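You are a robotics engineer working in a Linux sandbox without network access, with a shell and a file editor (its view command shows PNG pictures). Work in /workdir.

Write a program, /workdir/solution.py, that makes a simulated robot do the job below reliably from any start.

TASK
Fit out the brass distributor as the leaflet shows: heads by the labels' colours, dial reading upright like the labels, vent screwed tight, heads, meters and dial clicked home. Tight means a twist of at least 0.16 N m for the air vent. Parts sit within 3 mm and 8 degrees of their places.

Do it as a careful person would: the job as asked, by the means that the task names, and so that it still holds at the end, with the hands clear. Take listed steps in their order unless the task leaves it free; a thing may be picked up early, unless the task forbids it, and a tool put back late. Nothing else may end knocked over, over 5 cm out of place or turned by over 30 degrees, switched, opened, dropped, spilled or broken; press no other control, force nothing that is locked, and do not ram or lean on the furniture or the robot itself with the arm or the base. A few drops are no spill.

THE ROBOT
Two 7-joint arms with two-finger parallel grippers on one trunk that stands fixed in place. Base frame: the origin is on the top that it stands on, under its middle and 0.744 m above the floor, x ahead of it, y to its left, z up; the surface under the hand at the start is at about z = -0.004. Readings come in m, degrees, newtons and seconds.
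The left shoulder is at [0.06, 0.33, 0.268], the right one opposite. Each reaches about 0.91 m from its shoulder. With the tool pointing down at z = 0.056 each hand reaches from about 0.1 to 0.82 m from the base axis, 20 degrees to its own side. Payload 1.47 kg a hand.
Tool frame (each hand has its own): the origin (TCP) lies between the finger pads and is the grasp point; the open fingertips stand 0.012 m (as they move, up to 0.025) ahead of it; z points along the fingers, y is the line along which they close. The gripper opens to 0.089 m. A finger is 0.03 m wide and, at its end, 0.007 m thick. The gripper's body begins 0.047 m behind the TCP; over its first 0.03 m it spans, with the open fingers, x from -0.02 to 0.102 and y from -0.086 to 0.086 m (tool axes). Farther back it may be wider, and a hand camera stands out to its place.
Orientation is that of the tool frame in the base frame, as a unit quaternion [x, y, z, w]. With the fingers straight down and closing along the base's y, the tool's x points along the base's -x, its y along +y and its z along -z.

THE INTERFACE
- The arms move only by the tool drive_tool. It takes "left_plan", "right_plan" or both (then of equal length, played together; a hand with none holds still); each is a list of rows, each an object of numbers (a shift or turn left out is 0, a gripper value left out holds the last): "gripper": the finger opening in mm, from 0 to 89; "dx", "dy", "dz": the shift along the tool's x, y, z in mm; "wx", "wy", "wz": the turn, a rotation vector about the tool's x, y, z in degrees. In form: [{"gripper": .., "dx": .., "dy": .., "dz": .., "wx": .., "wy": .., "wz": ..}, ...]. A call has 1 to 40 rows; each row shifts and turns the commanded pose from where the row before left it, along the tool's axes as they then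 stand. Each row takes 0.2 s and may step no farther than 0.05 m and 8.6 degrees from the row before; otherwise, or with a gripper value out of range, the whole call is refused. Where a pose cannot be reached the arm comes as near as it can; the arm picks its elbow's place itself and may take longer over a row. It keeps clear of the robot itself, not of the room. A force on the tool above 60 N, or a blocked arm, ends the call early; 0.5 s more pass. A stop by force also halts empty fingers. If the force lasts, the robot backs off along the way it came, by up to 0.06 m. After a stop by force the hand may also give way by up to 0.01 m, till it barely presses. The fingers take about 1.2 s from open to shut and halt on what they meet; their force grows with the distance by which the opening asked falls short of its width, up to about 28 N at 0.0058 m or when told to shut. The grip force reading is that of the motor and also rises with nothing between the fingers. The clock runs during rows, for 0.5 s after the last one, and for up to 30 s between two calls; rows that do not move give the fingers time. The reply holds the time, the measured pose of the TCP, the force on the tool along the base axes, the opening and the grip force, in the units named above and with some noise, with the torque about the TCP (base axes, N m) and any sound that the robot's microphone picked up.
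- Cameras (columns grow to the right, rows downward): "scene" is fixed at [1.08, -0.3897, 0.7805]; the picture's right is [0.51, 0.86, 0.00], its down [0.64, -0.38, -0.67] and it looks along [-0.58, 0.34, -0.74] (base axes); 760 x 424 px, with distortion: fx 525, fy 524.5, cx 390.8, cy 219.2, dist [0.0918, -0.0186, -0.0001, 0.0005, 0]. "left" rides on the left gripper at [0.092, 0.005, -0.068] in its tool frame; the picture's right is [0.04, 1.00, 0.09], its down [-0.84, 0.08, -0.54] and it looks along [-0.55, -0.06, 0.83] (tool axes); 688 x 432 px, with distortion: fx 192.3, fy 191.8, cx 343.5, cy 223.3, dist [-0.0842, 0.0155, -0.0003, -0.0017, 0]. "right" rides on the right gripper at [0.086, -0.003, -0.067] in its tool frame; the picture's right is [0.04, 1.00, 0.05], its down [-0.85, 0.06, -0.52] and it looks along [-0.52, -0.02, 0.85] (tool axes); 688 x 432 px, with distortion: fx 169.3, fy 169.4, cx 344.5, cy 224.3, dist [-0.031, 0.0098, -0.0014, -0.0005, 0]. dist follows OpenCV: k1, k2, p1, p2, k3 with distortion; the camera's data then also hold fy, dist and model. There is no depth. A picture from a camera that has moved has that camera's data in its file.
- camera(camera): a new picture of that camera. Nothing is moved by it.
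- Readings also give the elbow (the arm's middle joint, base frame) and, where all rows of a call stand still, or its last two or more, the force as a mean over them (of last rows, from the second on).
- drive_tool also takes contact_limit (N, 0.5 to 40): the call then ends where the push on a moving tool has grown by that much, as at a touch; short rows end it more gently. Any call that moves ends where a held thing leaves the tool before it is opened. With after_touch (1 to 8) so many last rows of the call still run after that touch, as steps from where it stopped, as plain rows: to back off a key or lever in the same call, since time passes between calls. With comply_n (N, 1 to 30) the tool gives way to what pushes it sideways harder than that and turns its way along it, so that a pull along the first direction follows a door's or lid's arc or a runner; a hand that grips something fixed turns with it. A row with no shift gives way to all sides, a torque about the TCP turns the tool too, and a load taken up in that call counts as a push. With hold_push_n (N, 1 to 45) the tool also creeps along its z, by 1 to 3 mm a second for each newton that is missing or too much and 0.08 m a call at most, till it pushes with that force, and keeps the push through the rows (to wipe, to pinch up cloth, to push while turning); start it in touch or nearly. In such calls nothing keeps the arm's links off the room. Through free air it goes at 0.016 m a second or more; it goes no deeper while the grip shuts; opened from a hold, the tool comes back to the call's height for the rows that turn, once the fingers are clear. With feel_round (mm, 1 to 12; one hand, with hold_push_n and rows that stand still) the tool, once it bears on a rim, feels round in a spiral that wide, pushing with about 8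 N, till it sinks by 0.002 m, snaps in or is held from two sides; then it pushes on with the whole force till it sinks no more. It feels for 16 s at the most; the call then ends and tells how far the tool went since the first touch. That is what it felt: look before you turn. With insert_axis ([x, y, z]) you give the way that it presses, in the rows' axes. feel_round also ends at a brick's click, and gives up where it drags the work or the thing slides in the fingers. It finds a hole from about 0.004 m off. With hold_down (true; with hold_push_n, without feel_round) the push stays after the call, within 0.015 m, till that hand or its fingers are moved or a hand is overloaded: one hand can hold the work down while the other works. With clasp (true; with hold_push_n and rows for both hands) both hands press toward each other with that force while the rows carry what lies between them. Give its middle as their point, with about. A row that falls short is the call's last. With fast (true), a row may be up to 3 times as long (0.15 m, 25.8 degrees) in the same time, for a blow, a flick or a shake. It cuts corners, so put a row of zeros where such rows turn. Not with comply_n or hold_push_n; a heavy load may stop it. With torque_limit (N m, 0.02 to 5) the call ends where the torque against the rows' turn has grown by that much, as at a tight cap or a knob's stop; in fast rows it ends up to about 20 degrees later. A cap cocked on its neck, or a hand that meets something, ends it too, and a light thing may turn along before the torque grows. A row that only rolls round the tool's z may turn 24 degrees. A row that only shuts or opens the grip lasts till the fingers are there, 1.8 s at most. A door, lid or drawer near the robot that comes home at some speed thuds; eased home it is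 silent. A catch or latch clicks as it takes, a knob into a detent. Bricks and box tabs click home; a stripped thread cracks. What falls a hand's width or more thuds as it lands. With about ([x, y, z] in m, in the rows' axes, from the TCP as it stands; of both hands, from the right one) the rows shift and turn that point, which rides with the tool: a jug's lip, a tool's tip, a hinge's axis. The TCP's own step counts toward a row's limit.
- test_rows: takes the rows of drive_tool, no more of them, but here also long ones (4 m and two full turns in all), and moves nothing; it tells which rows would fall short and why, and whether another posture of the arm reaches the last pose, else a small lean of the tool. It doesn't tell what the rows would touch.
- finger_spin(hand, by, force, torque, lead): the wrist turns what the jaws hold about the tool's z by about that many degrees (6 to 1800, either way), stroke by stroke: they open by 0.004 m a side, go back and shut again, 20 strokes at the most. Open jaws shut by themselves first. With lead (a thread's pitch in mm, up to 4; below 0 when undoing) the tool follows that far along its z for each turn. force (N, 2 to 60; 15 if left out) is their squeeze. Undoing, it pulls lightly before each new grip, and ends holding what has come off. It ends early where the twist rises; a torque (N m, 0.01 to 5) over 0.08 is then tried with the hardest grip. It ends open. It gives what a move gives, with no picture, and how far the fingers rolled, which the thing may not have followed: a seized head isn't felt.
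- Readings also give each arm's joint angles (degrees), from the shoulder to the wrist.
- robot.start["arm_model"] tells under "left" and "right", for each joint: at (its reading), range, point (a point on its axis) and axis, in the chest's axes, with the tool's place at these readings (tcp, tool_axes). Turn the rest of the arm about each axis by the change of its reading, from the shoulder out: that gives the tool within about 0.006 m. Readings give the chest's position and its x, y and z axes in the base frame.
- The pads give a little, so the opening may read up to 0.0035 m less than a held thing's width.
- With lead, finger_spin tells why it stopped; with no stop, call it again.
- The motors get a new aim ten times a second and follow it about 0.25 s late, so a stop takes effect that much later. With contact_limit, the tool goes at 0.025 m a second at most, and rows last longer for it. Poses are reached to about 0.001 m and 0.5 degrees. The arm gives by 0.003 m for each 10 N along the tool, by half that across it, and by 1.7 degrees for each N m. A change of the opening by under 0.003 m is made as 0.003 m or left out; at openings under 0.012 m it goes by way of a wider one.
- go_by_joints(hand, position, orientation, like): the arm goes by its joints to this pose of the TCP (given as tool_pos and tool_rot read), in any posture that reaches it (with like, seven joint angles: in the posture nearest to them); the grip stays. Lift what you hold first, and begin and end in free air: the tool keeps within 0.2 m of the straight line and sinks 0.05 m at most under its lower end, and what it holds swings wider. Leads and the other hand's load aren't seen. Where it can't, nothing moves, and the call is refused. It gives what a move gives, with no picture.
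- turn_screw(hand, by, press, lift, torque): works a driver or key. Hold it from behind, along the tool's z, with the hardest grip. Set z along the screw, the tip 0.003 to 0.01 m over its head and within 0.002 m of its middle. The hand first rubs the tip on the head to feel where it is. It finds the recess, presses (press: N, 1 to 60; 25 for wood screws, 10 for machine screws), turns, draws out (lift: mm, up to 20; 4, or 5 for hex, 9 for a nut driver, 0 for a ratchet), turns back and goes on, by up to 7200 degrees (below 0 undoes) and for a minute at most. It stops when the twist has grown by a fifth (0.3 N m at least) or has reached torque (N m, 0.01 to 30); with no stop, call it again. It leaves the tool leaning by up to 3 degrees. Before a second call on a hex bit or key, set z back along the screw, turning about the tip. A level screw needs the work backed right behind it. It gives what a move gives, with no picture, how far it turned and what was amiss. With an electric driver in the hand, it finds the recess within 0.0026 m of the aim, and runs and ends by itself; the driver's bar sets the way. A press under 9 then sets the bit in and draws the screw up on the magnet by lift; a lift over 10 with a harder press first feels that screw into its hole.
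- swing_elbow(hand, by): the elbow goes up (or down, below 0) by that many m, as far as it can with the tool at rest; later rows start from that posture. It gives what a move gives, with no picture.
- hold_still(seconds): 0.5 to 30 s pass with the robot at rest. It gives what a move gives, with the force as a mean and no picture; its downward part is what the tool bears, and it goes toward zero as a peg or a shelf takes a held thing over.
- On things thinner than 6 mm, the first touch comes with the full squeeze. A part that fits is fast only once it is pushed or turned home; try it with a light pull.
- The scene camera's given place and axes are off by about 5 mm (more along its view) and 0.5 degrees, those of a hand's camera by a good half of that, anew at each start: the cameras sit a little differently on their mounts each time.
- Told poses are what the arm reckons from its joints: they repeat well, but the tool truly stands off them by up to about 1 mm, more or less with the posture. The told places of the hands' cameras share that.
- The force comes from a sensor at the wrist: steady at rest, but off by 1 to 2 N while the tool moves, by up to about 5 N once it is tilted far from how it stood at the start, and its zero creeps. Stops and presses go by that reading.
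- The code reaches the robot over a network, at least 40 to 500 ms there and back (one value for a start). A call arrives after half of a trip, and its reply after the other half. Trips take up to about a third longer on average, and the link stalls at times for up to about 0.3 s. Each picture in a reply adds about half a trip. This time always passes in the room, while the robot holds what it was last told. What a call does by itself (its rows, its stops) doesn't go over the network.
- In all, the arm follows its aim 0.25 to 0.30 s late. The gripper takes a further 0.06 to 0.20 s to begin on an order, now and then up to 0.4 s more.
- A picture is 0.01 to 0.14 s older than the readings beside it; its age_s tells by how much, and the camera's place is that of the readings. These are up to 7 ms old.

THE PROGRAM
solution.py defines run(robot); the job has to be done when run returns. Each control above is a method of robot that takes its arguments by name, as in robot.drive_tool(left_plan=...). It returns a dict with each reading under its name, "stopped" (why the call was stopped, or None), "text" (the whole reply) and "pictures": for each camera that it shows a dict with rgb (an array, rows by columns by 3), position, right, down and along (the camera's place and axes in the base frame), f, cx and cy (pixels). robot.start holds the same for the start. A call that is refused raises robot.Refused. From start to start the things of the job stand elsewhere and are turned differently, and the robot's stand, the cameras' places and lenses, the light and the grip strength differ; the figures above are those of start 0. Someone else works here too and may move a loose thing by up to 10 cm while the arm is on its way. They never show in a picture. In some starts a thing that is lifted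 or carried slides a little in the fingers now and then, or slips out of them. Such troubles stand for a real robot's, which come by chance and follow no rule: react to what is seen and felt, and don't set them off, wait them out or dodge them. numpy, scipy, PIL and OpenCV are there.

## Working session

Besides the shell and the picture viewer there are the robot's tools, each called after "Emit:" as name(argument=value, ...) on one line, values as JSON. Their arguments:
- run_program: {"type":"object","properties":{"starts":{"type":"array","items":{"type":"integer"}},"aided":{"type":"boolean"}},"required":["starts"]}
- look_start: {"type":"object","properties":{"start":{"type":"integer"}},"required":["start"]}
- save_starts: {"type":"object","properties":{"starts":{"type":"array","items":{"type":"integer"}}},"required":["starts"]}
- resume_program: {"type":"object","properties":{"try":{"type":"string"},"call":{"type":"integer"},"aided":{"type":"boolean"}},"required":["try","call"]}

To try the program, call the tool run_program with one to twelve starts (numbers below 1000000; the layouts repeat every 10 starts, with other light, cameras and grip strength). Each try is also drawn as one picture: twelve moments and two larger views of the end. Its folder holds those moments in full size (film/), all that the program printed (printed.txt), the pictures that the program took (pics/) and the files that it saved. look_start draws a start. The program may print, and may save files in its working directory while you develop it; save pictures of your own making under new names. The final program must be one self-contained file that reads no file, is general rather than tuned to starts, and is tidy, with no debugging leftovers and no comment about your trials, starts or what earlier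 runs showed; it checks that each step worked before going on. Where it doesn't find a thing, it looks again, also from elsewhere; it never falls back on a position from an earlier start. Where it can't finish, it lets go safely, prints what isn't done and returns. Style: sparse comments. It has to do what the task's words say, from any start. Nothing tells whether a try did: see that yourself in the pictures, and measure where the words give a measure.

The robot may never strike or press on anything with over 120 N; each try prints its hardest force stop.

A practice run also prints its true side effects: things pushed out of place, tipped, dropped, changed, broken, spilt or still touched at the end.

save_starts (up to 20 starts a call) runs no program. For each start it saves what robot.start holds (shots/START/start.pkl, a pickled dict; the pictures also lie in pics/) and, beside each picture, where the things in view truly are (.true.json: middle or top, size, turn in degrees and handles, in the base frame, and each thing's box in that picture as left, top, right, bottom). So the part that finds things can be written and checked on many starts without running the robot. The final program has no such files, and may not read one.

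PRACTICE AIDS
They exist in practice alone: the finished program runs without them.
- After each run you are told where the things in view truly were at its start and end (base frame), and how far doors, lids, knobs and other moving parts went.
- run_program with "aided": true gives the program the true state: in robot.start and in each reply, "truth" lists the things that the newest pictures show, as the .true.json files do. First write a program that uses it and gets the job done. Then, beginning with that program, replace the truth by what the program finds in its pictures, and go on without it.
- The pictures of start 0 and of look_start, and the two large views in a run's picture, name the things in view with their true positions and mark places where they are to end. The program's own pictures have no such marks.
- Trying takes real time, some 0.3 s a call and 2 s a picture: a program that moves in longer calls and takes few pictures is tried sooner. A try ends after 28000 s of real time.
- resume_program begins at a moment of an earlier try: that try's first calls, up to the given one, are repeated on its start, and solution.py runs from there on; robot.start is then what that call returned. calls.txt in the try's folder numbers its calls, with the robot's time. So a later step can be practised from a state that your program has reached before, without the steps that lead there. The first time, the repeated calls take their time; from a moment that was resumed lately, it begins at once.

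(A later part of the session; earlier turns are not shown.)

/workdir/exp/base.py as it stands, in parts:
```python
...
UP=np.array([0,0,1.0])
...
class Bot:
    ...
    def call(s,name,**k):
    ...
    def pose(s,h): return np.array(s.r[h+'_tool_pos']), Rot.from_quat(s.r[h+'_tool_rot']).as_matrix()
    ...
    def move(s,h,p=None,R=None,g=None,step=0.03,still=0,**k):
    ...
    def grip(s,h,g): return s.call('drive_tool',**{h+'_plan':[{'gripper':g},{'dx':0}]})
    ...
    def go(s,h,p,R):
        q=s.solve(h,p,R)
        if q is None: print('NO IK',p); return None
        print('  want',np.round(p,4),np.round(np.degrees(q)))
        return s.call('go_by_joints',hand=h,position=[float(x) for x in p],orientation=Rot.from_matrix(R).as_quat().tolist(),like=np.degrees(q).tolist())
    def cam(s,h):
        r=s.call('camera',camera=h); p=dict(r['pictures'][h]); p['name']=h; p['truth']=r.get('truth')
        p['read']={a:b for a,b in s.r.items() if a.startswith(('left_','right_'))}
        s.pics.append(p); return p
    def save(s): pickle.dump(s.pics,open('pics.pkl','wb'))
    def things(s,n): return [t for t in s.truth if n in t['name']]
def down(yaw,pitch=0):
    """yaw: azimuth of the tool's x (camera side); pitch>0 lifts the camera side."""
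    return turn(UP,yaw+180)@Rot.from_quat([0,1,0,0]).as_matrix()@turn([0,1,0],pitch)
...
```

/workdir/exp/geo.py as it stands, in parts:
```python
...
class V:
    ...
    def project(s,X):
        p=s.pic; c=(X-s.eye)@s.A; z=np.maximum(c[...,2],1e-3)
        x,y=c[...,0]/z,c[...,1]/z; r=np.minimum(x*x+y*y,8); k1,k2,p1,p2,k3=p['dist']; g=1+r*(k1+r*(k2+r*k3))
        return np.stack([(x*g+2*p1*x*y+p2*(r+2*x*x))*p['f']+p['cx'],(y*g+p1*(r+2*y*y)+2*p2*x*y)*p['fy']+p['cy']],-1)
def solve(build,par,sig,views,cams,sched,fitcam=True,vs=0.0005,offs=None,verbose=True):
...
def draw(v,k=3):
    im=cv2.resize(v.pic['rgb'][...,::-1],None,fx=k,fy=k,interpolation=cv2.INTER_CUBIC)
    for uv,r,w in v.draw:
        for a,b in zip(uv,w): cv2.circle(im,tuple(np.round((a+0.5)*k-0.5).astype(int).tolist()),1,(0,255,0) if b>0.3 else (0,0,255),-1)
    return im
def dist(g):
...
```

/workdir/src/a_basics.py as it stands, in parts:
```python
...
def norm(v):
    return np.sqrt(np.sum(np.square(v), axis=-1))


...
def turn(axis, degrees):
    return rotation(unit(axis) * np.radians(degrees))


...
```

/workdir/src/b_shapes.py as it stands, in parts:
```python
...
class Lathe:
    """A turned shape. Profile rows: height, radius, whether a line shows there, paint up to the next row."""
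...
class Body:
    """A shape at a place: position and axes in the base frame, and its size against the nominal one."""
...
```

View /workdir/v/a.png

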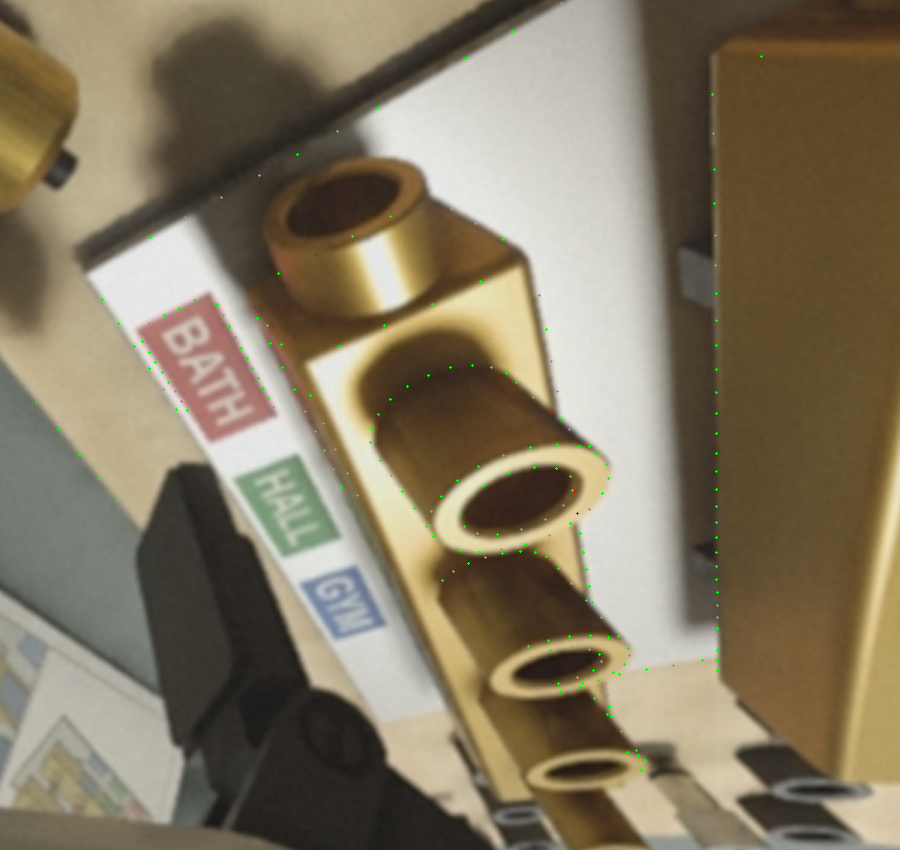

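```bash
cd /workdir; cat > exp/geo3.py <<'EOF'
import sys; sys.path.insert(0,'exp')
import geo
from geo import *
P=pickle.load(open('/workdir/runs/003_start0/pics.pkl','rb'))
views=[V(p) for p in P[4:-1]]
par,cams,offs=pickle.load(open('exp/cal0.pkl','rb'))
geo.OCC+=dist(par)[:1]
def mk(prof):
    def f(g):
        L=Lathe([(*r,None) for r in prof(g)],spacing=1.53); R=turn(UP,g['az'])@turn(EY,g['tilt'])
        return [Body(L,np.array([g['X'],g['Y'],g['Z']])*MM-R[:,2]*L.length/2*MM,R)]
    return f
vent=lambda g:[(0,0,0),(0,g['hi'],1),(0,g['r1'],1),(g['z1'],g['r1'],1),(g['z2'],g['r2'],1),(g['z3'],g['r2'],1),(g['z4'],g['r4'],1),(g['z4'],g['r5'],1),(g['L'],g['r5'],0),(g['L'],0,0)]
head=lambda g:[(0,0,0),(0,g['hi'],1),(0,g['r1'],1),(g['z1'],g['r1'],1),(g['z2'],g['r1'],0),(g['L'],g['r2'],0),(g['L'],0,0)]
meter=lambda g:[(0,0,0),(0,g['r1'],0),(g['z1'],g['r1'],1),(g['z1'],g['r2'],0),(g['z2'],g['r2'],0),(g['z2'],g['r3'],1),(g['z3'],g['r3'],0),(g['L'],g['r4'],0),(g['L'],0,0)]
ins=lambda g:[(0,0,0),(0,g['r1'],1),(g['z1'],g['r1'],1),(g['z1'],g['r2'],1),(g['z2'],g['r2'],1),(g['z2'],g['r3'],1),(g['L'],g['r3'],0),(g['L'],0,0)]
dial=lambda g:[(0,0,0),(0,g['r1'],1),(g['z1'],g['r1'],1),(g['z1'],g['r2'],1),(g['L'],g['r2'],0),(g['L'],g['r3'],1),(g['L'],0,0)]
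M=dict(r1=6,z1=14,r2=10.3,z2=26,r3=7,z3=54,r4=4,L=57)
H=dict(hi=13,r1=18,z1=9.5,z2=43,r2=15.5,L=46)
I=dict(r1=7.2,z1=17,r2=9.75,z2=31,r3=2,L=36)
jobs=[(vent,(393,103,19,-60,90),dict(hi=5.5,r1=11.7,z1=10,z2=14,r2=15,z3=43,z4=46,r4=12,r5=3.5,L=51)),
(head,(487,174,22,112,90),H),(head,(600,101,22,44,92),H),(meter,(449,-355,14,-173,98),M),(meter,(517,-269,14,-91,96),M),
(ins,(559,-318,22.4,0,0),I),(ins,(643,-298,22.4,0,0),I),(dial,(381,248,20.4,0,0),dict(r1=4.2,z1=19,r2=19.7,r3=18.7,L=32))]
out=[]
for prof,p,g in jobs:
    g=dict(zip(('X','Y','Z','az','tilt'),p),**g); c=np.array(p[:3])*MM
    ii=[i for i,v in enumerate(views) if norm(v.eye-c)<0.24 and (c-v.eye)@v.A[:,2]>0.6*norm(c-v.eye) and 30<v.project(c)[1]<270]
    vs=[views[i] for i in ii]
    g,_=solve(mk(prof),g,{'*':1.5,'az':10,'L':0.3},vs,dict(cams),[2,1.5,1,1,0.7,0.7,0.5],offs=offs[ii].copy())
    for v in sorted(vs,key=lambda v:norm(v.eye-c))[:3]:
        u=(v.project(c)*4).astype(int); im=cv2.copyMakeBorder(draw(v,4),160,160,160,160,0); out.append(im[u[1]:u[1]+320,u[0]:u[0]+320])
    while len(out)%3: out.append(out[0]*0)
cv2.imwrite('v/a.png',np.vstack([np.hstack(out[i:i+6]) for i in range(0,24,6)]))
EOF
export OMP_NUM_THREADS=1 OPENBLAS_NUM_THREADS=1; python3 exp/geo3.py
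```

```text
0.5370936704613838 279 rms 0.5402421874895549 0.7612792093102723
{'X': (393.05, 1.32), 'Y': (103.35, 1.26), 'Z': (19.64, 1.25), 'az': (-60.39, 0.41), 'tilt': (90.86, 0.56), 'hi': (5.53, 0.2), 'r1': (10.87, 0.13), 'z1': (8.83, 0.51), 'z2': (12.93, 0.19), 'r2': (14.79, 0.13), 'z3': (43.02, 0.33), 'z4': (44.42, 0.54), 'r4': (11.54, 1.44), 'r5': (3.53, 0.28), 'L': (50.91, 0.26)}
0.981941793792032 148 rms 0.2941381105570469 0.8328934134747931
{'X': (487.09, 1.35), 'Y': (174.12, 1.35), 'Z': (22.41, 1.36), 'az': (112.33, 0.48), 'tilt': (89.19, 0.81), 'hi': (13.0, 1.5), 'r1': (17.89, 0.19), 'z1': (9.26, 0.16), 'z2': (42.47, 0.64), 'r2': (15.16, 1.07), 'L': (46.07, 0.29)}Traceback (most recent call last):
  File "/workdir/exp/geo3.py", line 29, in <module>
    g,_=solve(mk(prof),g,{'*':1.5,'az':10,'L':0.3},vs,dict(cams),[2,1.5,1,1,0.7,0.7,0.5],offs=offs[ii].copy())
        ~~~~~^^^^^^^^^^^^^^^^^^^^^^^^^^^^^^^^^^^^^^^^^^^^^^^^^^^^^^^^^^^^^^^^^^^^^^^^^^^^^^^^^^^^^^^^^^^^^^^^^
  File "/workdir/exp/geo.py", line 58, in solve
    r,wt=map(np.concatenate,zip(*res))
    ^^^^
ValueError: not enough values to unpack (expected 2, got 0)
```

View /workdir/v/a.png

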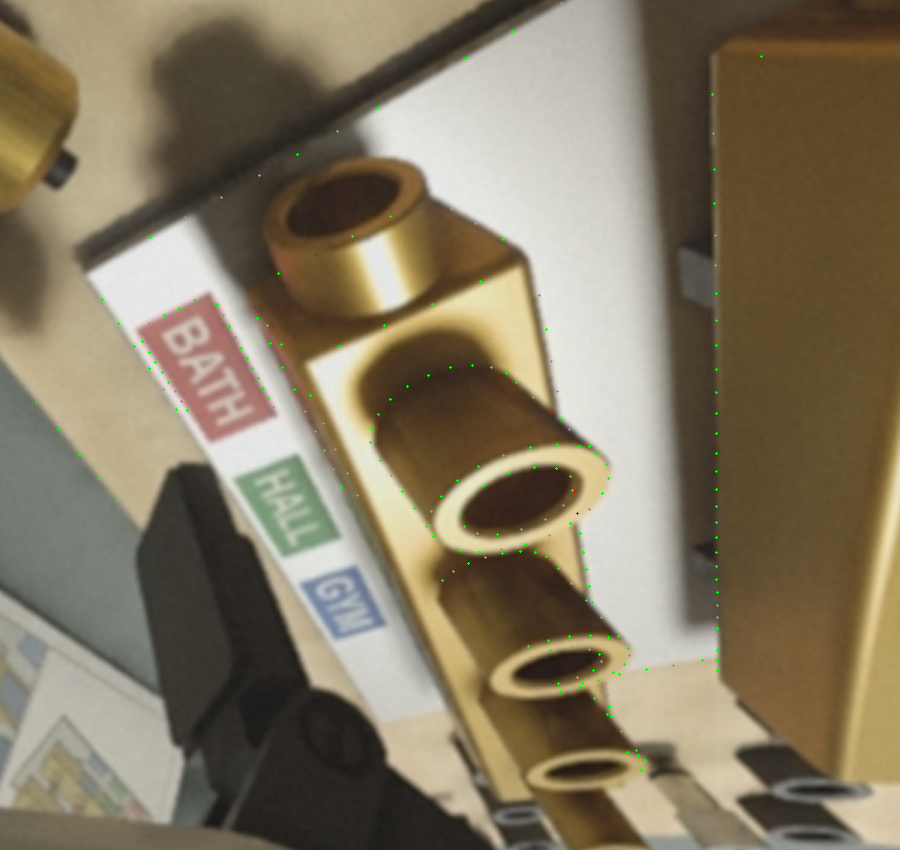

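```bash
cd /workdir; sed -i 's/<0.24 and/<0.3 and/; s/>0.6\*norm/>0.52*norm/' exp/geo3.py; export OMP_NUM_THREADS=1 OPENBLAS_NUM_THREADS=1; python3 exp/geo3.py
```

```text
0.4902389361004897 1207 rms 0.40634994122274243 0.7601584588443998
{'X': (391.87, 0.33), 'Y': (102.55, 0.34), 'Z': (19.51, 0.76), 'az': (-59.82, 0.17), 'tilt': (89.76, 0.23), 'hi': (5.67, 0.14), 'r1': (11.06, 0.07), 'z1': (8.55, 0.18), 'z2': (12.77, 0.11), 'r2': (14.89, 0.05), 'z3': (41.02, 0.17), 'z4': (44.04, 0.16), 'r4': (12.01, 0.09), 'r5': (3.42, 0.09), 'L': (50.54, 0.18)}
0.9836652106688821 250 rms 0.3565654564821457 0.8390216633984678
{'X': (486.68, 1.08), 'Y': (174.72, 1.02), 'Z': (21.99, 1.25), 'az': (112.48, 0.36), 'tilt': (89.89, 0.65), 'hi': (13.0, 1.5), 'r1': (17.8, 0.13), 'z1': (9.21, 0.15), 'z2': (42.67, 0.43), 'r2': (14.82, 0.48), 'L': (46.05, 0.26)}
0.5119713228075178 679 rms 0.514041489369385 0.5927461954935629
{'X': (599.22, 0.93), 'Y': (101.93, 1.16), 'Z': (22.26, 1.28), 'az': (38.94, 0.32), 'tilt': (91.01, 0.35), 'hi': (12.33, 0.17), 'r1': (17.19, 0.13), 'z1': (9.51, 0.17), 'z2': (42.03, 0.37), 'r2': (13.67, 0.61), 'L': (45.93, 0.29)}
0.9080113941738467 289 rms 0.41504955214814765 0.8480456945184733
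{'X': (448.17, 0.59), 'Y': (-354.23, 0.56), 'Z': (13.96, 1.36), 'az': (-171.58, 0.4), 'tilt': (98.04, 0.54), 'r1': (6.11, 0.11), 'z1': (12.92, 0.17), 'r2': (10.35, 0.14), 'z2': (23.96, 0.26), 'r3': (6.98, 0.1), 'z3': (54.08, 0.56), 'r4': (4.57, 0.68), 'L': (57.01, 0.29)}
0.6340348798063218 535 rms 0.36045466149784644 0.7751896229556553
{'X': (516.33, 0.58), 'Y': (-268.49, 0.59), 'Z': (14.05, 1.18), 'az': (-84.83, 0.31), 'tilt': (95.69, 0.35), 'r1': (5.62, 0.13), 'z1': (12.81, 0.24), 'r2': (10.33, 0.1), 'z2': (24.08, 0.23), 'r3': (6.98, 0.07), 'z3': (53.8, 0.45), 'r4': (4.82, 0.39), 'L': (56.8, 0.27)}
0.6254248965886093 381 rms 0.5133809234052241 0.7297073707322369
{'X': (559.2, 0.48), 'Y': (-317.04, 0.39), 'Z': (22.55, 1.18), 'az': (-0.23, 9.87), 'tilt': (0.42, 0.37), 'r1': (7.09, 0.17), 'z1': (14.9, 0.53), 'r2': (9.88, 0.1), 'z2': (30.18, 0.3), 'r3': (2.26, 0.1), 'L': (36.02, 0.27)}
0.5728899648885556 390 rms 0.4668219216741494 0.6108977215754021
{'X': (643.49, 1.07), 'Y': (-296.88, 0.9), 'Z': (23.07, 1.2), 'az': (0.27, 9.95), 'tilt': (-0.19, 0.49), 'r1': (7.08, 0.12), 'z1': (18.23, 0.3), 'r2': (9.7, 0.11), 'z2': (29.53, 0.26), 'r3': (0.59, 0.18), 'L': (35.98, 0.26)}
0.672025343993001 488 rms 0.5564028942727878 0.7266086349344075
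{'X': (380.42, 0.67), 'Y': (248.1, 0.81), 'Z': (20.73, 1.18), 'az': (-1.15, 9.44), 'tilt': (1.01, 0.46), 'r1': (3.94, 0.29), 'z1': (20.17, 0.36), 'r2': (19.02, 0.14), 'r3': (18.94, 0.14), 'L': (31.88, 0.28)}
```

View /workdir/v/a.png

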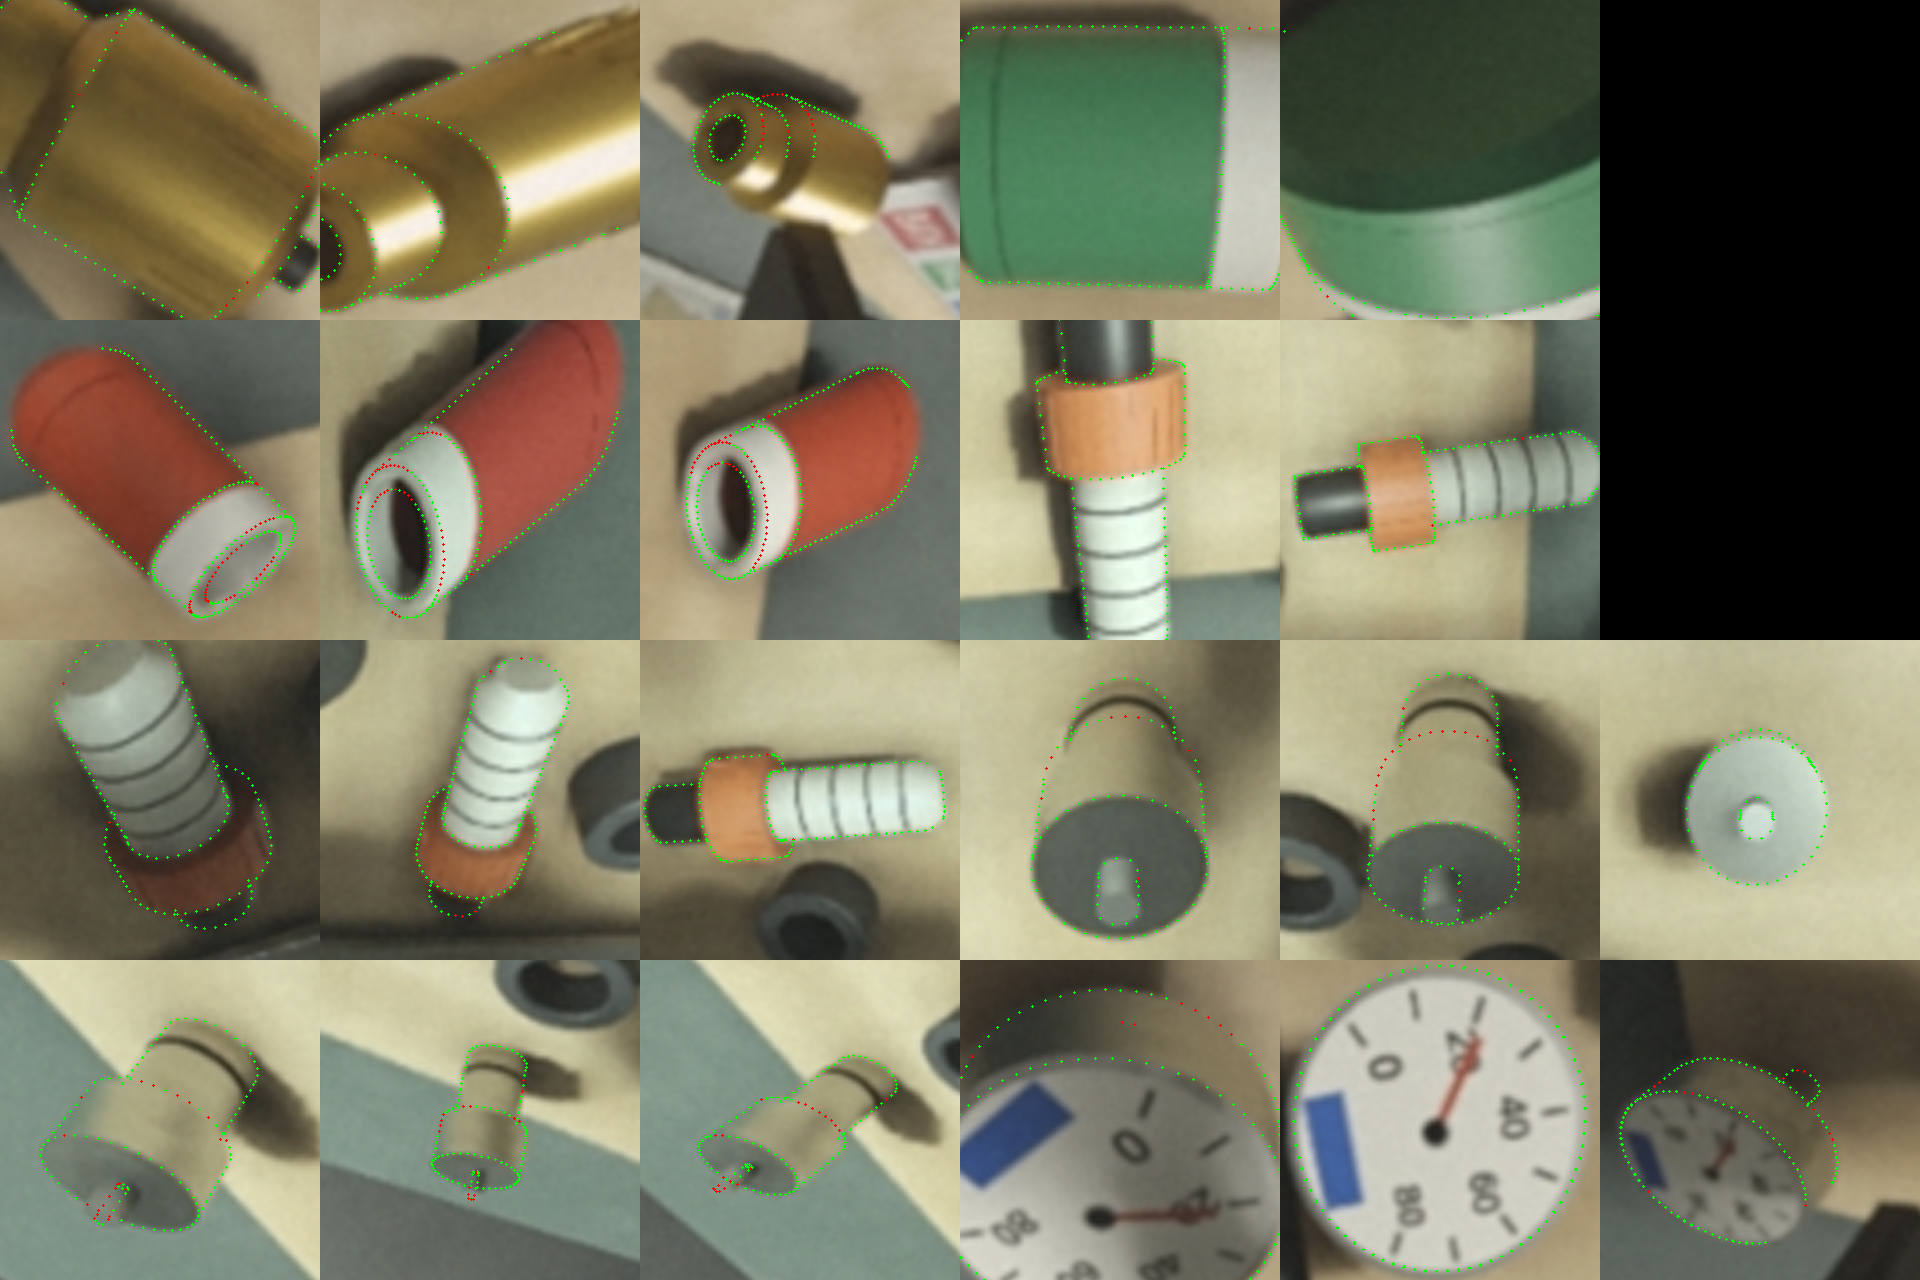

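```bash
cd /workdir; cat >> exp/base.py <<'EOF'
DP=np.array([0.4958,-0.0674,0.0046]); DR=turn(UP,-81.05)
def sock(x,y,z): return DP+DR@np.array([x,y,z])/1000
XS=[-93.7,-32.6,28.5,93.8]
def show(b,n,h=None):
    if h: b.cam(h)
    for t in b.things(n): print('   TRUE',t['name'],t['centre'],t['yaw'],t['tilt'],t['foot_top_z'])
def axis(az,tilt): return turn(UP,az)@turn([0,1,0],tilt)@UP
def pick(b,h,tip,R,g,gc=0):
    p=np.array(tip)-R[:,2]*0.025
    b.grip(h,g)
    if b.go(h,p+UP*0.13,R) is None: return None
    b.move(h,p+UP*0.015,R); b.move(h,p,R,step=0.005,contact_limit=8,still=2); b.grip(h,gc); p,R=b.pose(h)
    b.move(h,p+UP*0.14,R)
    return p,R
def press(b,h,top,yaw,F):
    b.grip(h,0); R=down(yaw)
    b.go(h,top+UP*0.07,R); b.move(h,top+UP*0.03,R,still=2)
    b.move(h,top+UP*0.0,R,step=0.002,contact_limit=3)
    for f in F: b.call('drive_tool',**{h+'_plan':[{'dx':0}]*5},hold_push_n=f)
    b.move(h,top+UP*0.07,R)
EOF
cat > exp/e2.py <<'EOF'
def run(robot):
    b=Bot(robot)
    b.go('left',[0.5,0.12,0.22],down(-90))
    for yaw in (-90,0):
        b.go('left',[0.5,0.12,0.22],down(yaw))
        b.go('right',[0.5,-0.06,0.17],down(90,85)); 
        for g in ((89,40,14,0) if yaw else (14,)):
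            b.grip('left',g); b.cam('right')
    b.go('right',[0.45,-0.35,0.25],down(0))
    b.go('left',[0.45,0.4,0.15],down(0))
    for g in (0,20,50,89):
        b.grip('left',g); b.move('left',[0.45,0.4,0.028],down(0),still=2); b.move('left',[0.45,0.4,0.0],down(0),step=0.001,contact_limit=3); b.move('left',still=3); b.move('left',[0.45,0.4,0.04],down(0))
    b.move('left',[0.45,0.4,0.2],down(0))
    h='right'
    for k,(c,a,R,pitch,yaw) in enumerate((([0.4635,-0.4038,0.014],axis(-25,96),down(-25,-28),None,20),([0.4485,-0.3545,0.014],axis(-171.6,98),down(8.4,55),None,-100))):
        c=np.array(c); foot=c-a*0.0285
        th=np.arccos(-R[2,2]); tip=c+a*0.015; low=R[:,0]*np.sign(-R[2,0])*0.015
        tip=tip-low*[0.5,0.5,0]; tip[2]=0.0046+0.0015-low[2]
        r=pick(b,h,tip,R,34)
        if r is None: continue
        p,R=r; fl=R.T@(foot-p); al=R.T@a; show(b,'meter',h); print(fl,al)
        R2=max((down(yaw,x) for x in np.arange(-90,90,0.25)),key=lambda M:(M@al)[2])
        s=sock(XS[2-k],48.5,57)
        b.go(h,s+UP*0.06-R2@fl,R2); b.move(h,s+UP*0.006-R2@fl,R2,still=2); show(b,'meter',h); print('sock',s)
        off=np.array([0.0025*k,0,0])
        b.move(h,s+off+UP*0.004-R2@fl,R2)
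        b.move(h,s+off-UP*0.016-R2@fl,R2,step=0.002,contact_limit=3); print('depth',(s-b.pose(h)[0]-R2@fl)); show(b,'meter',h)
        if k:
            b.call('drive_tool',right_plan=[{'dx':0}]*3,hold_push_n=10,feel_round=5,insert_axis=list(-al)); print('depth',(s-b.pose(h)[0]-R2@fl)); show(b,'meter',h)
        b.grip(h,32); b.move(h,b.pose(h)[0]+UP*0.08); show(b,'meter',h)
        press(b,h,s+UP*0.05,0,(6,10,15,20,28,36,44)); show(b,'meter',h)
    for k,c in enumerate(([0.5592,-0.3175,0.0224],[0.6433,-0.2975,0.0224])):
        R=down(10); p,R=pick(b,h,np.array(c)+UP*(-0.002),R,36); fl=R.T@(c-UP*0.018-p); show(b,'insert',h)
        s=sock(XS[2-k],-31.3,61.3)+[0.0025*k,0,0]
        b.move(h,s+UP*0.08-R@fl,R); b.move(h,s+UP*0.005-R@fl,R,still=2); show(b,'insert',h)
        b.move(h,s-UP*0.022-R@fl,R,step=0.002,contact_limit=3); print('depth',(s-b.pose(h)[0]-R@fl))
        b.call('drive_tool',right_plan=[{'dx':0}]*3,hold_push_n=10,feel_round=5); print('depth',(s-b.pose(h)[0]-R@fl))
        b.grip(h,32); b.move(h,b.pose(h)[0]+UP*0.08); show(b,'insert',h)
    b.go('right',[0.45,-0.45,0.25],down(0)); b.cam('scene')
    b.save()
EOF
cat exp/base.py exp/e2.py > solution.py
```

```text
(no output)
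```

Emit:
run_program(starts=[0], aided=true)

```text
start 0: the program ran to its end; ended at 227 s after 130 calls; force stops 0; side effects: none; picture: runs/004_start0/film.png
truly, at the start (base frame, m): brass distributor middle [0.496, -0.067, 0.036], turned -81.0 degrees; valve insert middle [0.643, -0.298, 0.022], turned -136.0 degrees; valve insert middle [0.666, -0.381, 0.022], turned 61.0 degrees; valve insert middle [0.559, -0.318, 0.022], turned 129.0 degrees; red valve head middle [0.6, 0.101, 0.022], turned -46.0 degrees; flow meter middle [0.517, -0.269, 0.014], turned -24.0 degrees; green valve head middle [0.487, 0.174, 0.022], turned -158.0 degrees; flow meter middle [0.449, -0.355, 0.014], turned -173.0 degrees; blue valve head middle [0.601, 0.219, 0.019], turned 9.0 degrees; flow meter middle [0.463, -0.404, 0.014], turned 44.0 degrees; air vent middle [0.393, 0.103, 0.019], turned 30.0 degrees; temperature dial middle [0.381, 0.248, 0.02], turned -167.0 degrees; distributor parts board middle [0.51, -0.076, 0.011], turned 98.0 degrees; distributor leaflet middle [0.214, -0.027, 0.129], turned 106.0 degrees
truly, at the end (base frame, m): brass distributor middle [0.505, -0.063, 0.036], turned -81.0 degrees; valve insert middle [0.468, -0.036, 0.066], turned -134.0 degrees; valve insert middle [0.674, -0.377, 0.022], turned 61.0 degrees; valve insert middle [0.478, -0.095, 0.066], turned 133.0 degrees; red valve head middle [0.608, 0.106, 0.022], turned -45.0 degrees; flow meter middle [0.526, -0.265, 0.014], turned -17.0 degrees; green valve head middle [0.495, 0.179, 0.022], turned -157.0 degrees; flow meter middle [0.715, -0.098, 0.006], turned 65.0 degrees; blue valve head middle [0.609, 0.228, 0.018], turned 49.0 degrees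; flow meter middle [0.665, -0.075, 0.007], turned -70.0 degrees; air vent middle [0.402, 0.107, 0.02], turned 30.0 degrees; temperature dial middle [0.389, 0.252, 0.02], turned -167.0 degrees
[0.478, -0.096, 0.066] 133.0 0 [0.048, 0.083]
drive_tool {} 202.2 right [0.461, -0.0415, 0.1854] F [0.2, -0.1, -0.1] T [0.02, 0.04, 0.0] gap 0.0194 27.5 q [ 22   7  15 116  -2  58  27] {'stops so far': 2} rt 2.3
drive_tool {} 203.8 right [0.4622, -0.042, 0.1112] F [0.1, -0.2, -0.5] T [0.03, 0.04, 0.0] gap 0.0194 27.6 q [ 22  14  14 120  -4  46  29] {'stops so far': 2} rt 1.3
   TRUE valve insert [0.472, -0.041, 0.089] -136.0 0 [0.071, 0.107]
   TRUE valve insert [0.674, -0.377, 0.022] 61.0 0 [0.005, 0.04]
   TRUE valve insert [0.478, -0.096, 0.066] 133.0 0 [0.048, 0.083]
drive_tool {'contact_limit': 3} 205.5 right [0.4625, -0.0416, 0.1065] F [-0.1, -0.4, 0.1] T [0.06, 0.0, 0.0] gap 0.0194 27.7 q [ 22  14  14 121  -5  46  29] {'stopped': "stopped in row 5 (right hand): the force on the tool changed by as much as was asked; the commanded pose now lies on the row's line, as far along as the tool got", 'stops so far': 2, 'stopped in row 5 (right hand)': "the force on the tool changed by as much as was asked; the commanded pose now lies on the row's line, as far along as the tool got"} rt 1.9
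depth [-0.00059057  0.00053366 -0.0002    ]
drive_tool {'hold_push_n': 10, 'feel_round': 5} 221.5 right [0.4579, -0.0371, 0.0924] F [-0.5, 0.0, 0.7] T [0.04, 0.03, 0.01] gap 0.0194 27.9 q [ 23  15  14 122  -6  42  31] {'stopped': 'stopped in row 3 (right hand): it sank and bears again, or is held from two sides; the commanded pose is now the measured one', 'the right tool went since the first touch': [-0.006, 0.0034, -0.0141], 'stops so far': 2, 'stopped in row 3 (right hand)': 'it sank and bears again, or is held from two sides; the commanded pose is now the measured one'} rt 26.3
depth [ 0.00400943 -0.00396634  0.0139    ]
drive_tool {} 222.9 right [0.4579, -0.0371, 0.0924] F [0.1, -0.2, -0.3] T [0.04, 0.01, 0.0] gap 0.0319 0.1 q [ 23  15  14 122  -6  42  31] {'stops so far': 2} rt 1.7
drive_tool {} 224.1 right [0.4577, -0.0374, 0.1729] F [0.2, 0.0, -0.2] T [0.0, 0.04, 0.0] gap 0.0319 0.1 q [ 22   8  15 118  -3  54  28] {'stops so far': 2} rt 0.5
   TRUE valve insert [0.468, -0.036, 0.066] -134.0 0 [0.048, 0.083]
   TRUE valve insert [0.674, -0.377, 0.022] 61.0 0 [0.005, 0.04]
   TRUE valve insert [0.478, -0.095, 0.066] 133.0 0 [0.048, 0.083]
  want [ 0.45 -0.45  0.25] [-17. -13.  -0. 127.  -0.  66. -17.]
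go_by_joints {} 226.7 right [0.4509, -0.449, 0.2503] F [0.1, -0.2, -0.4] T [0.03, 0.02, 0.01] gap 0.0319 0.1 q [-16 -13  -1 127   0  66 -17] {'stops so far': 2} rt 1.2
```

```bash
cd /workdir; cat > log.sh <<'EOF'
#!/bin/bash
grep -v "^  want" $1/printed.txt | sed -E "s/, 'stopped in row[^}]*\}/}/; s/; the commanded pose[^\"]*(got\"|one')//; s/'stops so far': [0-9]+,? ?//; s/the force on the tool changed by as much as was asked/TOUCH/; s/ q \[[^]]*\]//; s/ \{\}//g; s/drive_tool/dt/; s/ rt [0-9.]+//; s/np.float64//g; s/ (left|right) \[/ [/" | cut -c1-${2:-300}
EOF
chmod +x log.sh; ./log.sh runs/004_start0 | grep -v "TRUE flow meter \[0.5[12]., -0.26" | sed -n '13,135p'
```

```text
dt 23.8 [0.4496, 0.4003, 0.15] F [0.0, -0.1, 0.2] T [0.01, -0.01, 0.0] gap 0.0 23.2
dt 25.8 [0.4498, 0.3996, 0.0277] F [0.1, 0.0, 0.2] T [0.01, 0.02, 0.0] gap 0.0 22.6
dt {'contact_limit': 3} 28.2 [0.45, 0.3993, 0.0199] F [-0.2, -0.3, 1.0] T [0.02, -0.04, 0.01] gap 0.0 22.7 {'stopped': "stopped in row 10 (left hand): TOUCH}
dt 29.8 [0.45, 0.3993, 0.0199] F [0.0, -0.2, 1.1] T [0.01, -0.05, 0.01] gap 0.0 23.0
dt 30.7 [0.4503, 0.4006, 0.0398] F [-0.1, -0.2, 0.3] T [0.03, -0.01, 0.01] gap 0.0 22.8
dt 32.1 [0.4503, 0.4004, 0.0397] F [-0.2, -0.2, 0.2] T [0.02, -0.03, 0.0] gap 0.0201 0.0
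dt 33.3 [0.4496, 0.3999, 0.0283] F [0.0, -0.2, 0.4] T [0.02, 0.0, 0.0] gap 0.0201 0.1
dt {'contact_limit': 3} 35.9 [0.4498, 0.3999, 0.0209] F [-0.1, -0.1, 0.5] T [0.01, 0.0, -0.01] gap 0.0201 0.0 {'stopped': "stopped in row 10 (left hand): TOUCH}
dt 37.3 [0.4498, 0.3999, 0.0209] F [-0.1, 0.0, 0.5] T [0.0, -0.03, 0.0] gap 0.0201 0.0
dt 38.1 [0.4495, 0.3999, 0.0405] F [0.1, -0.1, 0.8] T [0.02, 0.0, 0.01] gap 0.0201 0.0
dt 39.7 [0.4498, 0.4, 0.0406] F [-0.1, -0.2, 0.4] T [0.01, -0.01, 0.0] gap 0.0502 0.1
dt 40.9 [0.4501, 0.3999, 0.0274] F [-0.1, -0.1, 0.3] T [0.0, -0.01, 0.0] gap 0.0502 0.0
dt {'contact_limit': 3} 43.7 [0.4502, 0.4, 0.0188] F [0.1, -0.2, 0.7] T [0.03, 0.0, 0.01] gap 0.0502 0.2 {'stopped': "stopped in row 11 (left hand): TOUCH}
dt 45.1 [0.4502, 0.4, 0.0188] F [0.0, -0.1, 0.5] T [0.0, 0.01, 0.01] gap 0.0502 0.1
dt 45.9 [0.4493, 0.3998, 0.0394] F [-0.1, 0.2, 0.2] T [-0.04, -0.01, 0.0] gap 0.0502 0.1
dt 47.5 [0.4495, 0.3998, 0.0396] F [-0.3, 0.0, 0.2] T [0.0, -0.04, 0.0] gap 0.0889 0.2
dt 48.7 [0.4496, 0.4, 0.028] F [-0.3, -0.2, 0.3] T [0.03, -0.05, 0.0] gap 0.0889 0.1
dt {'contact_limit': 3} 53.8 [0.4502, 0.4, 0.0082] F [-0.1, -0.1, 0.5] T [0.0, 0.02, 0.0] gap 0.0889 0.1 {'stopped': "stopped in row 23 (left hand): TOUCH}
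dt 55.2 [0.4503, 0.4, 0.0082] F [-0.4, -0.2, 0.6] T [0.0, -0.02, 0.0] gap 0.0889 0.0
dt 56.2 [0.4499, 0.4001, 0.0395] F [-0.2, 0.0, 0.5] T [-0.01, -0.03, 0.0] gap 0.0889 0.0
dt 58.0 [0.4491, 0.4008, 0.2004] F [0.2, 0.1, 0.2] T [-0.03, 0.03, -0.01] gap 0.0889 0.1
dt 59.8 [0.4501, -0.35, 0.25] F [0.1, -0.1, -0.1] T [0.02, 0.01, -0.01] gap 0.0346 0.0
go_by_joints 61.2 [0.4821, -0.4127, 0.166] F [0.0, -0.2, 0.2] T [0.01, -0.02, 0.0] gap 0.0346 0.0
dt 62.6 [0.4815, -0.4116, 0.0499] F [0.1, -0.1, 0.2] T [0.0, -0.01, 0.0] gap 0.0346 0.1
dt {'contact_limit': 8} 64.2 [0.4804, -0.4137, 0.0357] F [-1.8, -1.3, 2.7] T [0.05, 0.02, 0.02] gap 0.0346 0.0
dt 65.8 [0.4812, -0.4129, 0.0352] F [1.1, 0.3, 0.4] T [0.03, 0.06, 0.0] gap 0.0141 27.6
dt 67.4 [0.4806, -0.4117, 0.1751] F [0.0, -0.1, -0.7] T [0.02, 0.03, -0.01] gap 0.0141 28.0
   TRUE flow meter [0.448, -0.353, 0.014] 134.0 98 [-0.002, 0.03]
   TRUE flow meter [0.461, -0.404, 0.155] 55.0 93 [0.141, 0.169]
[-0.03399107 -0.00095813  0.03876265] [ 0.92683505  0.00732585 -0.37539727]
go_by_joints 71.3 [0.531, -0.0979, 0.1735] F [0.2, 0.0, 0.2] T [0.02, 0.06, 0.01] gap 0.0141 27.3 {'the right forearm leant on something, up to 23 N': ''}
dt 72.1 [0.5311, -0.0977, 0.173] F [0.6, 0.0, -0.3] T [0.03, 0.01, 0.04] gap 0.0141 28.0 {'stopped': 'stopped in row 2 (right hand): the arm was blocked (forearm on something outside), 'the right forearm leant on something, up to 40 N': '', }
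   TRUE flow meter [0.448, -0.353, 0.014] 134.0 98 [-0.002, 0.03]
   TRUE flow meter [0.552, -0.091, 0.154] -175.0 4 [0.124, 0.183]
sock [ 0.5481433  -0.08800773  0.0616    ]
dt 73.2 [0.536, -0.0961, 0.1694] F [0.2, -0.2, 0.1] T [0.03, 0.04, 0.05] gap 0.0141 27.4 {'stopped': 'stopped in row 3 (right hand): the arm was blocked (forearm on something outside), 'the right forearm leant on something, up to 33 N': '', }
dt {'contact_limit': 3} 74.9 [0.5388, -0.0957, 0.1674] F [0.2, 0.1, 0.3] T [0.0, 0.07, 0.01] gap 0.0141 27.9 {'stopped': "stopped in row 6 (right hand): TOUCH, 'the right forearm leant on something, up to 35 N': '', }
depth [-0.01213628 -0.00114528 -0.05976329]
   TRUE flow meter [0.448, -0.353, 0.014] 134.0 98 [-0.002, 0.03]
   TRUE flow meter [0.561, -0.089, 0.149] -175.0 6 [0.119, 0.178]
dt 76.4 [0.5388, -0.0956, 0.1674] F [0.1, 0.1, 0.2] T [0.01, 0.04, 0.01] gap 0.0319 0.1
dt 77.6 [0.5389, -0.0954, 0.2484] F [0.9, 0.3, 0.1] T [0.01, 0.05, 0.0] gap 0.0319 0.0
   TRUE flow meter [0.448, -0.353, 0.014] 134.0 98 [-0.002, 0.03]
   TRUE flow meter [0.657, -0.08, 0.007] -69.0 99 [-0.012, 0.025]
dt 79.3 [0.5389, -0.0954, 0.2484] F [0.8, 0.2, -0.3] T [0.03, 0.01, 0.01] gap 0.0 22.6
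go_by_joints 82.2 [0.5476, -0.0884, 0.1812] F [0.5, 0.2, 0.0] T [-0.03, 0.08, -0.01] gap 0.0 22.3
dt 83.6 [0.5486, -0.0876, 0.1425] F [0.2, -0.2, 0.1] T [0.03, 0.03, -0.01] gap 0.0 22.6
dt {'contact_limit': 3} 87.4 [0.5491, -0.0876, 0.1115] F [0.4, 0.2, 0.0] T [-0.02, 0.06, 0.0] gap 0.0 22.4
dt {'hold_push_n': 6} 89.0 [0.5489, -0.0876, 0.0978] F [0.1, -0.2, 0.1] T [0.03, 0.01, 0.0] gap 0.0 23.0
dt {'hold_push_n': 10} 90.6 [0.5497, -0.0874, 0.0878] F [-3.5, -2.1, 12.0] T [-0.04, 0.23, 0.01] gap 0.0 22.7
dt {'hold_push_n': 15} 92.2 [0.5498, -0.0873, 0.0877] F [-5.2, -3.0, 15.5] T [-0.13, 0.33, 0.02] gap 0.0 21.9
dt {'hold_push_n': 20} 93.8 [0.5499, -0.0872, 0.0877] F [-7.7, -4.3, 19.4] T [-0.11, 0.23, 0.02] gap 0.0 21.7
dt {'hold_push_n': 28} 95.4 [0.5503, -0.0868, 0.0877] F [-12.0, -6.4, 27.8] T [-0.05, 0.16, 0.0] gap 0.0 22.6
dt {'hold_push_n': 36} 97.0 [0.5525, -0.0856, 0.088] F [-11.0, -5.0, 35.9] T [-0.29, 0.72, 0.09] gap 0.0 22.7
dt {'hold_push_n': 44} 98.6 [0.5527, -0.0856, 0.0879] F [-15.4, -7.3, 44.9] T [-0.37, 0.88, 0.09] gap 0.0 22.8
dt 100.0 [0.544, -0.0908, 0.155] F [-0.1, -0.1, -0.5] T [0.02, -0.01, 0.0] gap 0.0 22.2
   TRUE flow meter [0.52, -0.268, 0.014] -23.0 96 [-0.001, 0.03]
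   TRUE flow meter [0.452, -0.352, 0.014] 134.0 98 [-0.002, 0.03]
   TRUE flow meter [0.66, -0.078, 0.007] -70.0 99 [-0.012, 0.026]
dt 101.8 [0.544, -0.0906, 0.1548] F [0.0, -0.2, -0.3] T [0.04, 0.0, 0.0] gap 0.0338 0.0
go_by_joints 105.8 [0.4179, -0.359, 0.1627] F [0.4, 0.1, 0.0] T [0.02, 0.05, 0.0] gap 0.0338 0.0
dt 107.2 [0.4181, -0.3593, 0.0476] F [0.6, 0.0, 0.0] T [0.01, 0.08, 0.02] gap 0.0338 0.1
dt {'contact_limit': 8} 108.9 [0.4175, -0.3589, 0.0329] F [0.2, 0.4, -0.2] T [0.01, 0.03, -0.02] gap 0.0338 0.2
dt 110.5 [0.4174, -0.3586, 0.0327] F [0.4, 0.3, -0.1] T [0.0, 0.03, -0.02] gap 0.0141 27.8
dt 112.8 [0.418, -0.359, 0.1724] F [0.3, 0.2, 0.0] T [0.01, 0.06, 0.0] gap 0.0141 27.8
   TRUE flow meter [0.52, -0.268, 0.014] -23.0 96 [-0.001, 0.03]
   TRUE flow meter [0.453, -0.353, 0.154] 135.0 98 [0.138, 0.17]
   TRUE flow meter [0.66, -0.078, 0.007] -70.0 99 [-0.012, 0.026]
[0.02228442 0.00033889 0.05719553] [-0.68422706  0.00233272 -0.72926531]
go_by_joints REFUSED it found no way there; nothing moved
dt 118.2 [0.5345, -0.0502, 0.126] F [0.0, 0.1, 0.1] T [-0.03, -0.02, 0.02] gap 0.0141 27.8
   TRUE flow meter [0.52, -0.268, 0.014] -23.0 96 [-0.001, 0.03]
   TRUE flow meter [0.54, -0.03, 0.093] -89.0 4 [0.063, 0.122]
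   TRUE flow meter [0.66, -0.078, 0.007] -70.0 99 [-0.012, 0.026]
sock [ 0.53863782 -0.02765166  0.0616    ]
dt 119.1 [0.5366, -0.0497, 0.1246] F [-1.8, -0.5, 3.6] T [0.05, 0.02, 0.02] gap 0.0141 27.9
dt {'contact_limit': 3} 120.3 [0.5367, -0.0497, 0.1246] F [0.2, -0.2, 0.7] T [0.02, -0.03, 0.03] gap 0.0141 28.1 {'stopped': "stopped in row 3 (right hand): TOUCH, }
depth [-0.00171507 -0.0006198  -0.00607153]
   TRUE flow meter [0.52, -0.268, 0.014] -23.0 96 [-0.001, 0.03]
   TRUE flow meter [0.542, -0.03, 0.091] -89.0 3 [0.062, 0.121]
   TRUE flow meter [0.66, -0.078, 0.007] -70.0 99 [-0.012, 0.026]
dt {'hold_push_n': 10, 'feel_round': 5, 'insert_axis': [(0.6842270614427074), (-0.002332723463412852), (0.7292653061751401)]} 137.6 [0.5367, -0.055, 0.1213] F [-0.4, -0.1, 8.7] T [0.2, -0.02, 0.07] gap 0.0141 27.8 {'the right tool went since the first touch': [-0.0007, -0.0055, -0.0032], }
depth [-0.00171507  0.0046802  -0.00277153]
   TRUE flow meter [0.52, -0.268, 0.014] -23.0 96 [-0.001, 0.03]
   TRUE flow meter [0.541, -0.034, 0.091] -81.0 2 [0.063, 0.12]
   TRUE flow meter [0.66, -0.078, 0.007] -70.0 99 [-0.012, 0.025]
dt 139.6 [0.5367, -0.0551, 0.1213] F [0.4, 0.1, 0.0] T [0.01, 0.01, 0.06] gap 0.0315 0.0
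dt 140.8 [0.5368, -0.0548, 0.1971] F [0.2, 0.2, 0.2] T [-0.03, -0.02, 0.04] gap 0.0315 0.1
   TRUE flow meter [0.52, -0.268, 0.014] -23.0 96 [-0.001, 0.03]
   TRUE flow meter [0.707, -0.115, 0.006] 77.0 96 [-0.01, 0.022]
   TRUE flow meter [0.66, -0.078, 0.007] -70.0 99 [-0.012, 0.026]
dt 142.5 [0.5365, -0.0548, 0.1969] F [-0.3, -0.3, 0.0] T [0.05, -0.06, 0.0] gap 0.0 22.9
go_by_joints 147.0 [0.5387, -0.0272, 0.1818] F [0.2, 0.0, -0.2] T [-0.01, 0.03, 0.0] gap 0.0 22.6
dt 148.4 [0.539, -0.0278, 0.1413] F [-0.2, 0.0, 0.1] T [0.0, -0.02, 0.01] gap 0.0 22.3
dt {'contact_limit': 3} 152.0 [0.5389, -0.0287, 0.1116] F [0.2, 0.1, -0.2] T [-0.01, 0.03, 0.01] gap 0.0 23.0
dt {'hold_push_n': 6} 153.6 [0.539, -0.0288, 0.0975] F [0.0, 0.2, 0.1] T [-0.03, 0.01, 0.0] gap 0.0 22.8
dt {'hold_push_n': 10} 155.2 [0.5395, -0.0278, 0.0877] F [-5.2, -3.0, 11.5] T [-0.05, 0.09, -0.02] gap 0.0 22.8
dt {'hold_push_n': 15} 156.8 [0.5396, -0.0277, 0.0877] F [-5.8, -4.1, 16.4] T [-0.09, 0.29, 0.02] gap 0.0 22.1
dt {'hold_push_n': 20} 158.4 [0.5396, -0.0276, 0.0877] F [-7.7, -5.1, 19.6] T [-0.2, 0.16, 0.0] gap 0.0 22.7
dt {'hold_push_n': 28} 160.0 [0.5404, -0.0268, 0.0878] F [-10.1, -6.3, 27.7] T [-0.21, 0.45, 0.0] gap 0.0 22.2
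dt {'hold_push_n': 36} 161.6 [0.5423, -0.026, 0.088] F [-11.3, -6.9, 35.8] T [-0.31, 0.55, -0.01] gap 0.0 22.2
dt {'hold_push_n': 44} 163.2 [0.545, -0.0246, 0.0882] F [-10.6, -5.9, 43.1] T [-0.28, 0.57, -0.05] gap 0.0 22.5
dt 164.7 [0.5334, -0.0311, 0.1525] F [0.4, 0.0, -0.1] T [0.01, 0.07, 0.01] gap 0.0 22.5
   TRUE flow meter [0.715, -0.098, 0.006] 65.0 96 [-0.012, 0.023]
   TRUE flow meter [0.665, -0.075, 0.007] -70.0 99 [-0.012, 0.026]
dt 166.4 [0.5332, -0.0307, 0.1521] F [0.2, -0.2, 0.1] T [0.04, 0.03, 0.0] gap 0.0361 0.0
go_by_joints 168.2 [0.5593, -0.318, 0.1759] F [0.2, 0.1, -0.1] T [-0.01, 0.03, 0.0] gap 0.0361 0.0
dt 170.4 [0.5597, -0.3172, 0.0609] F [0.1, -0.2, 0.0] T [0.03, 0.02, 0.0] gap 0.0361 0.0
dt {'contact_limit': 8} 172.2 [0.5592, -0.3169, 0.045] F [0.1, 0.1, -0.1] T [-0.01, 0.02, 0.0] gap 0.0361 0.0
dt 174.5 [0.5595, -0.3169, 0.0451] F [0.0, 0.2, 2.0] T [-0.02, 0.03, 0.0] gap 0.0198 27.8
dt 176.1 [0.5585, -0.3184, 0.1836] F [0.1, 0.1, -0.7] T [0.0, 0.03, 0.0] gap 0.0198 27.5
   TRUE valve insert [0.652, -0.293, 0.022] -136.0 0 [0.005, 0.04]
   TRUE valve insert [0.674, -0.377, 0.022] 61.0 0 [0.005, 0.04]
   TRUE valve insert [0.568, -0.318, 0.161] 130.0 0 [0.143, 0.179]
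dt 178.5 [0.4708, -0.0989, 0.1867] F [-0.1, -0.6, -0.5] T [0.07, 0.0, -0.01] gap 0.0198 27.6
dt 180.1 [0.469, -0.1006, 0.1119] F [0.3, -0.1, -0.7] T [0.02, 0.05, 0.0] gap 0.0198 28.1
   TRUE valve insert [0.652, -0.293, 0.022] -136.0 0 [0.005, 0.04]
   TRUE valve insert [0.674, -0.377, 0.022] 61.0 0 [0.005, 0.04]
   TRUE valve insert [0.479, -0.1, 0.089] 130.0 0 [0.071, 0.107]
dt {'contact_limit': 3} 181.8 [0.4701, -0.0998, 0.1069] F [0.1, -0.4, 0.4] T [0.06, 0.04, 0.0] gap 0.0198 28.0 {'stopped': "stopped in row 5 (right hand): TOUCH, }
depth [-4.85090383e-04 -2.24164382e-05 -3.00000000e-04]
dt {'hold_push_n': 10, 'feel_round': 5} 186.3 [0.4688, -0.0971, 0.0923] F [-0.3, 0.3, 0.3] T [0.05, 0.02, 0.0] gap 0.0198 27.7 {'stopped': 'stopped in row 3 (right hand): it sank and bears again, or is held from two sides, 'the right tool went since the first touch': [-0.0023, 0.0022, -0.0145], }
depth [ 0.00081491 -0.00272242  0.0143    ]
```

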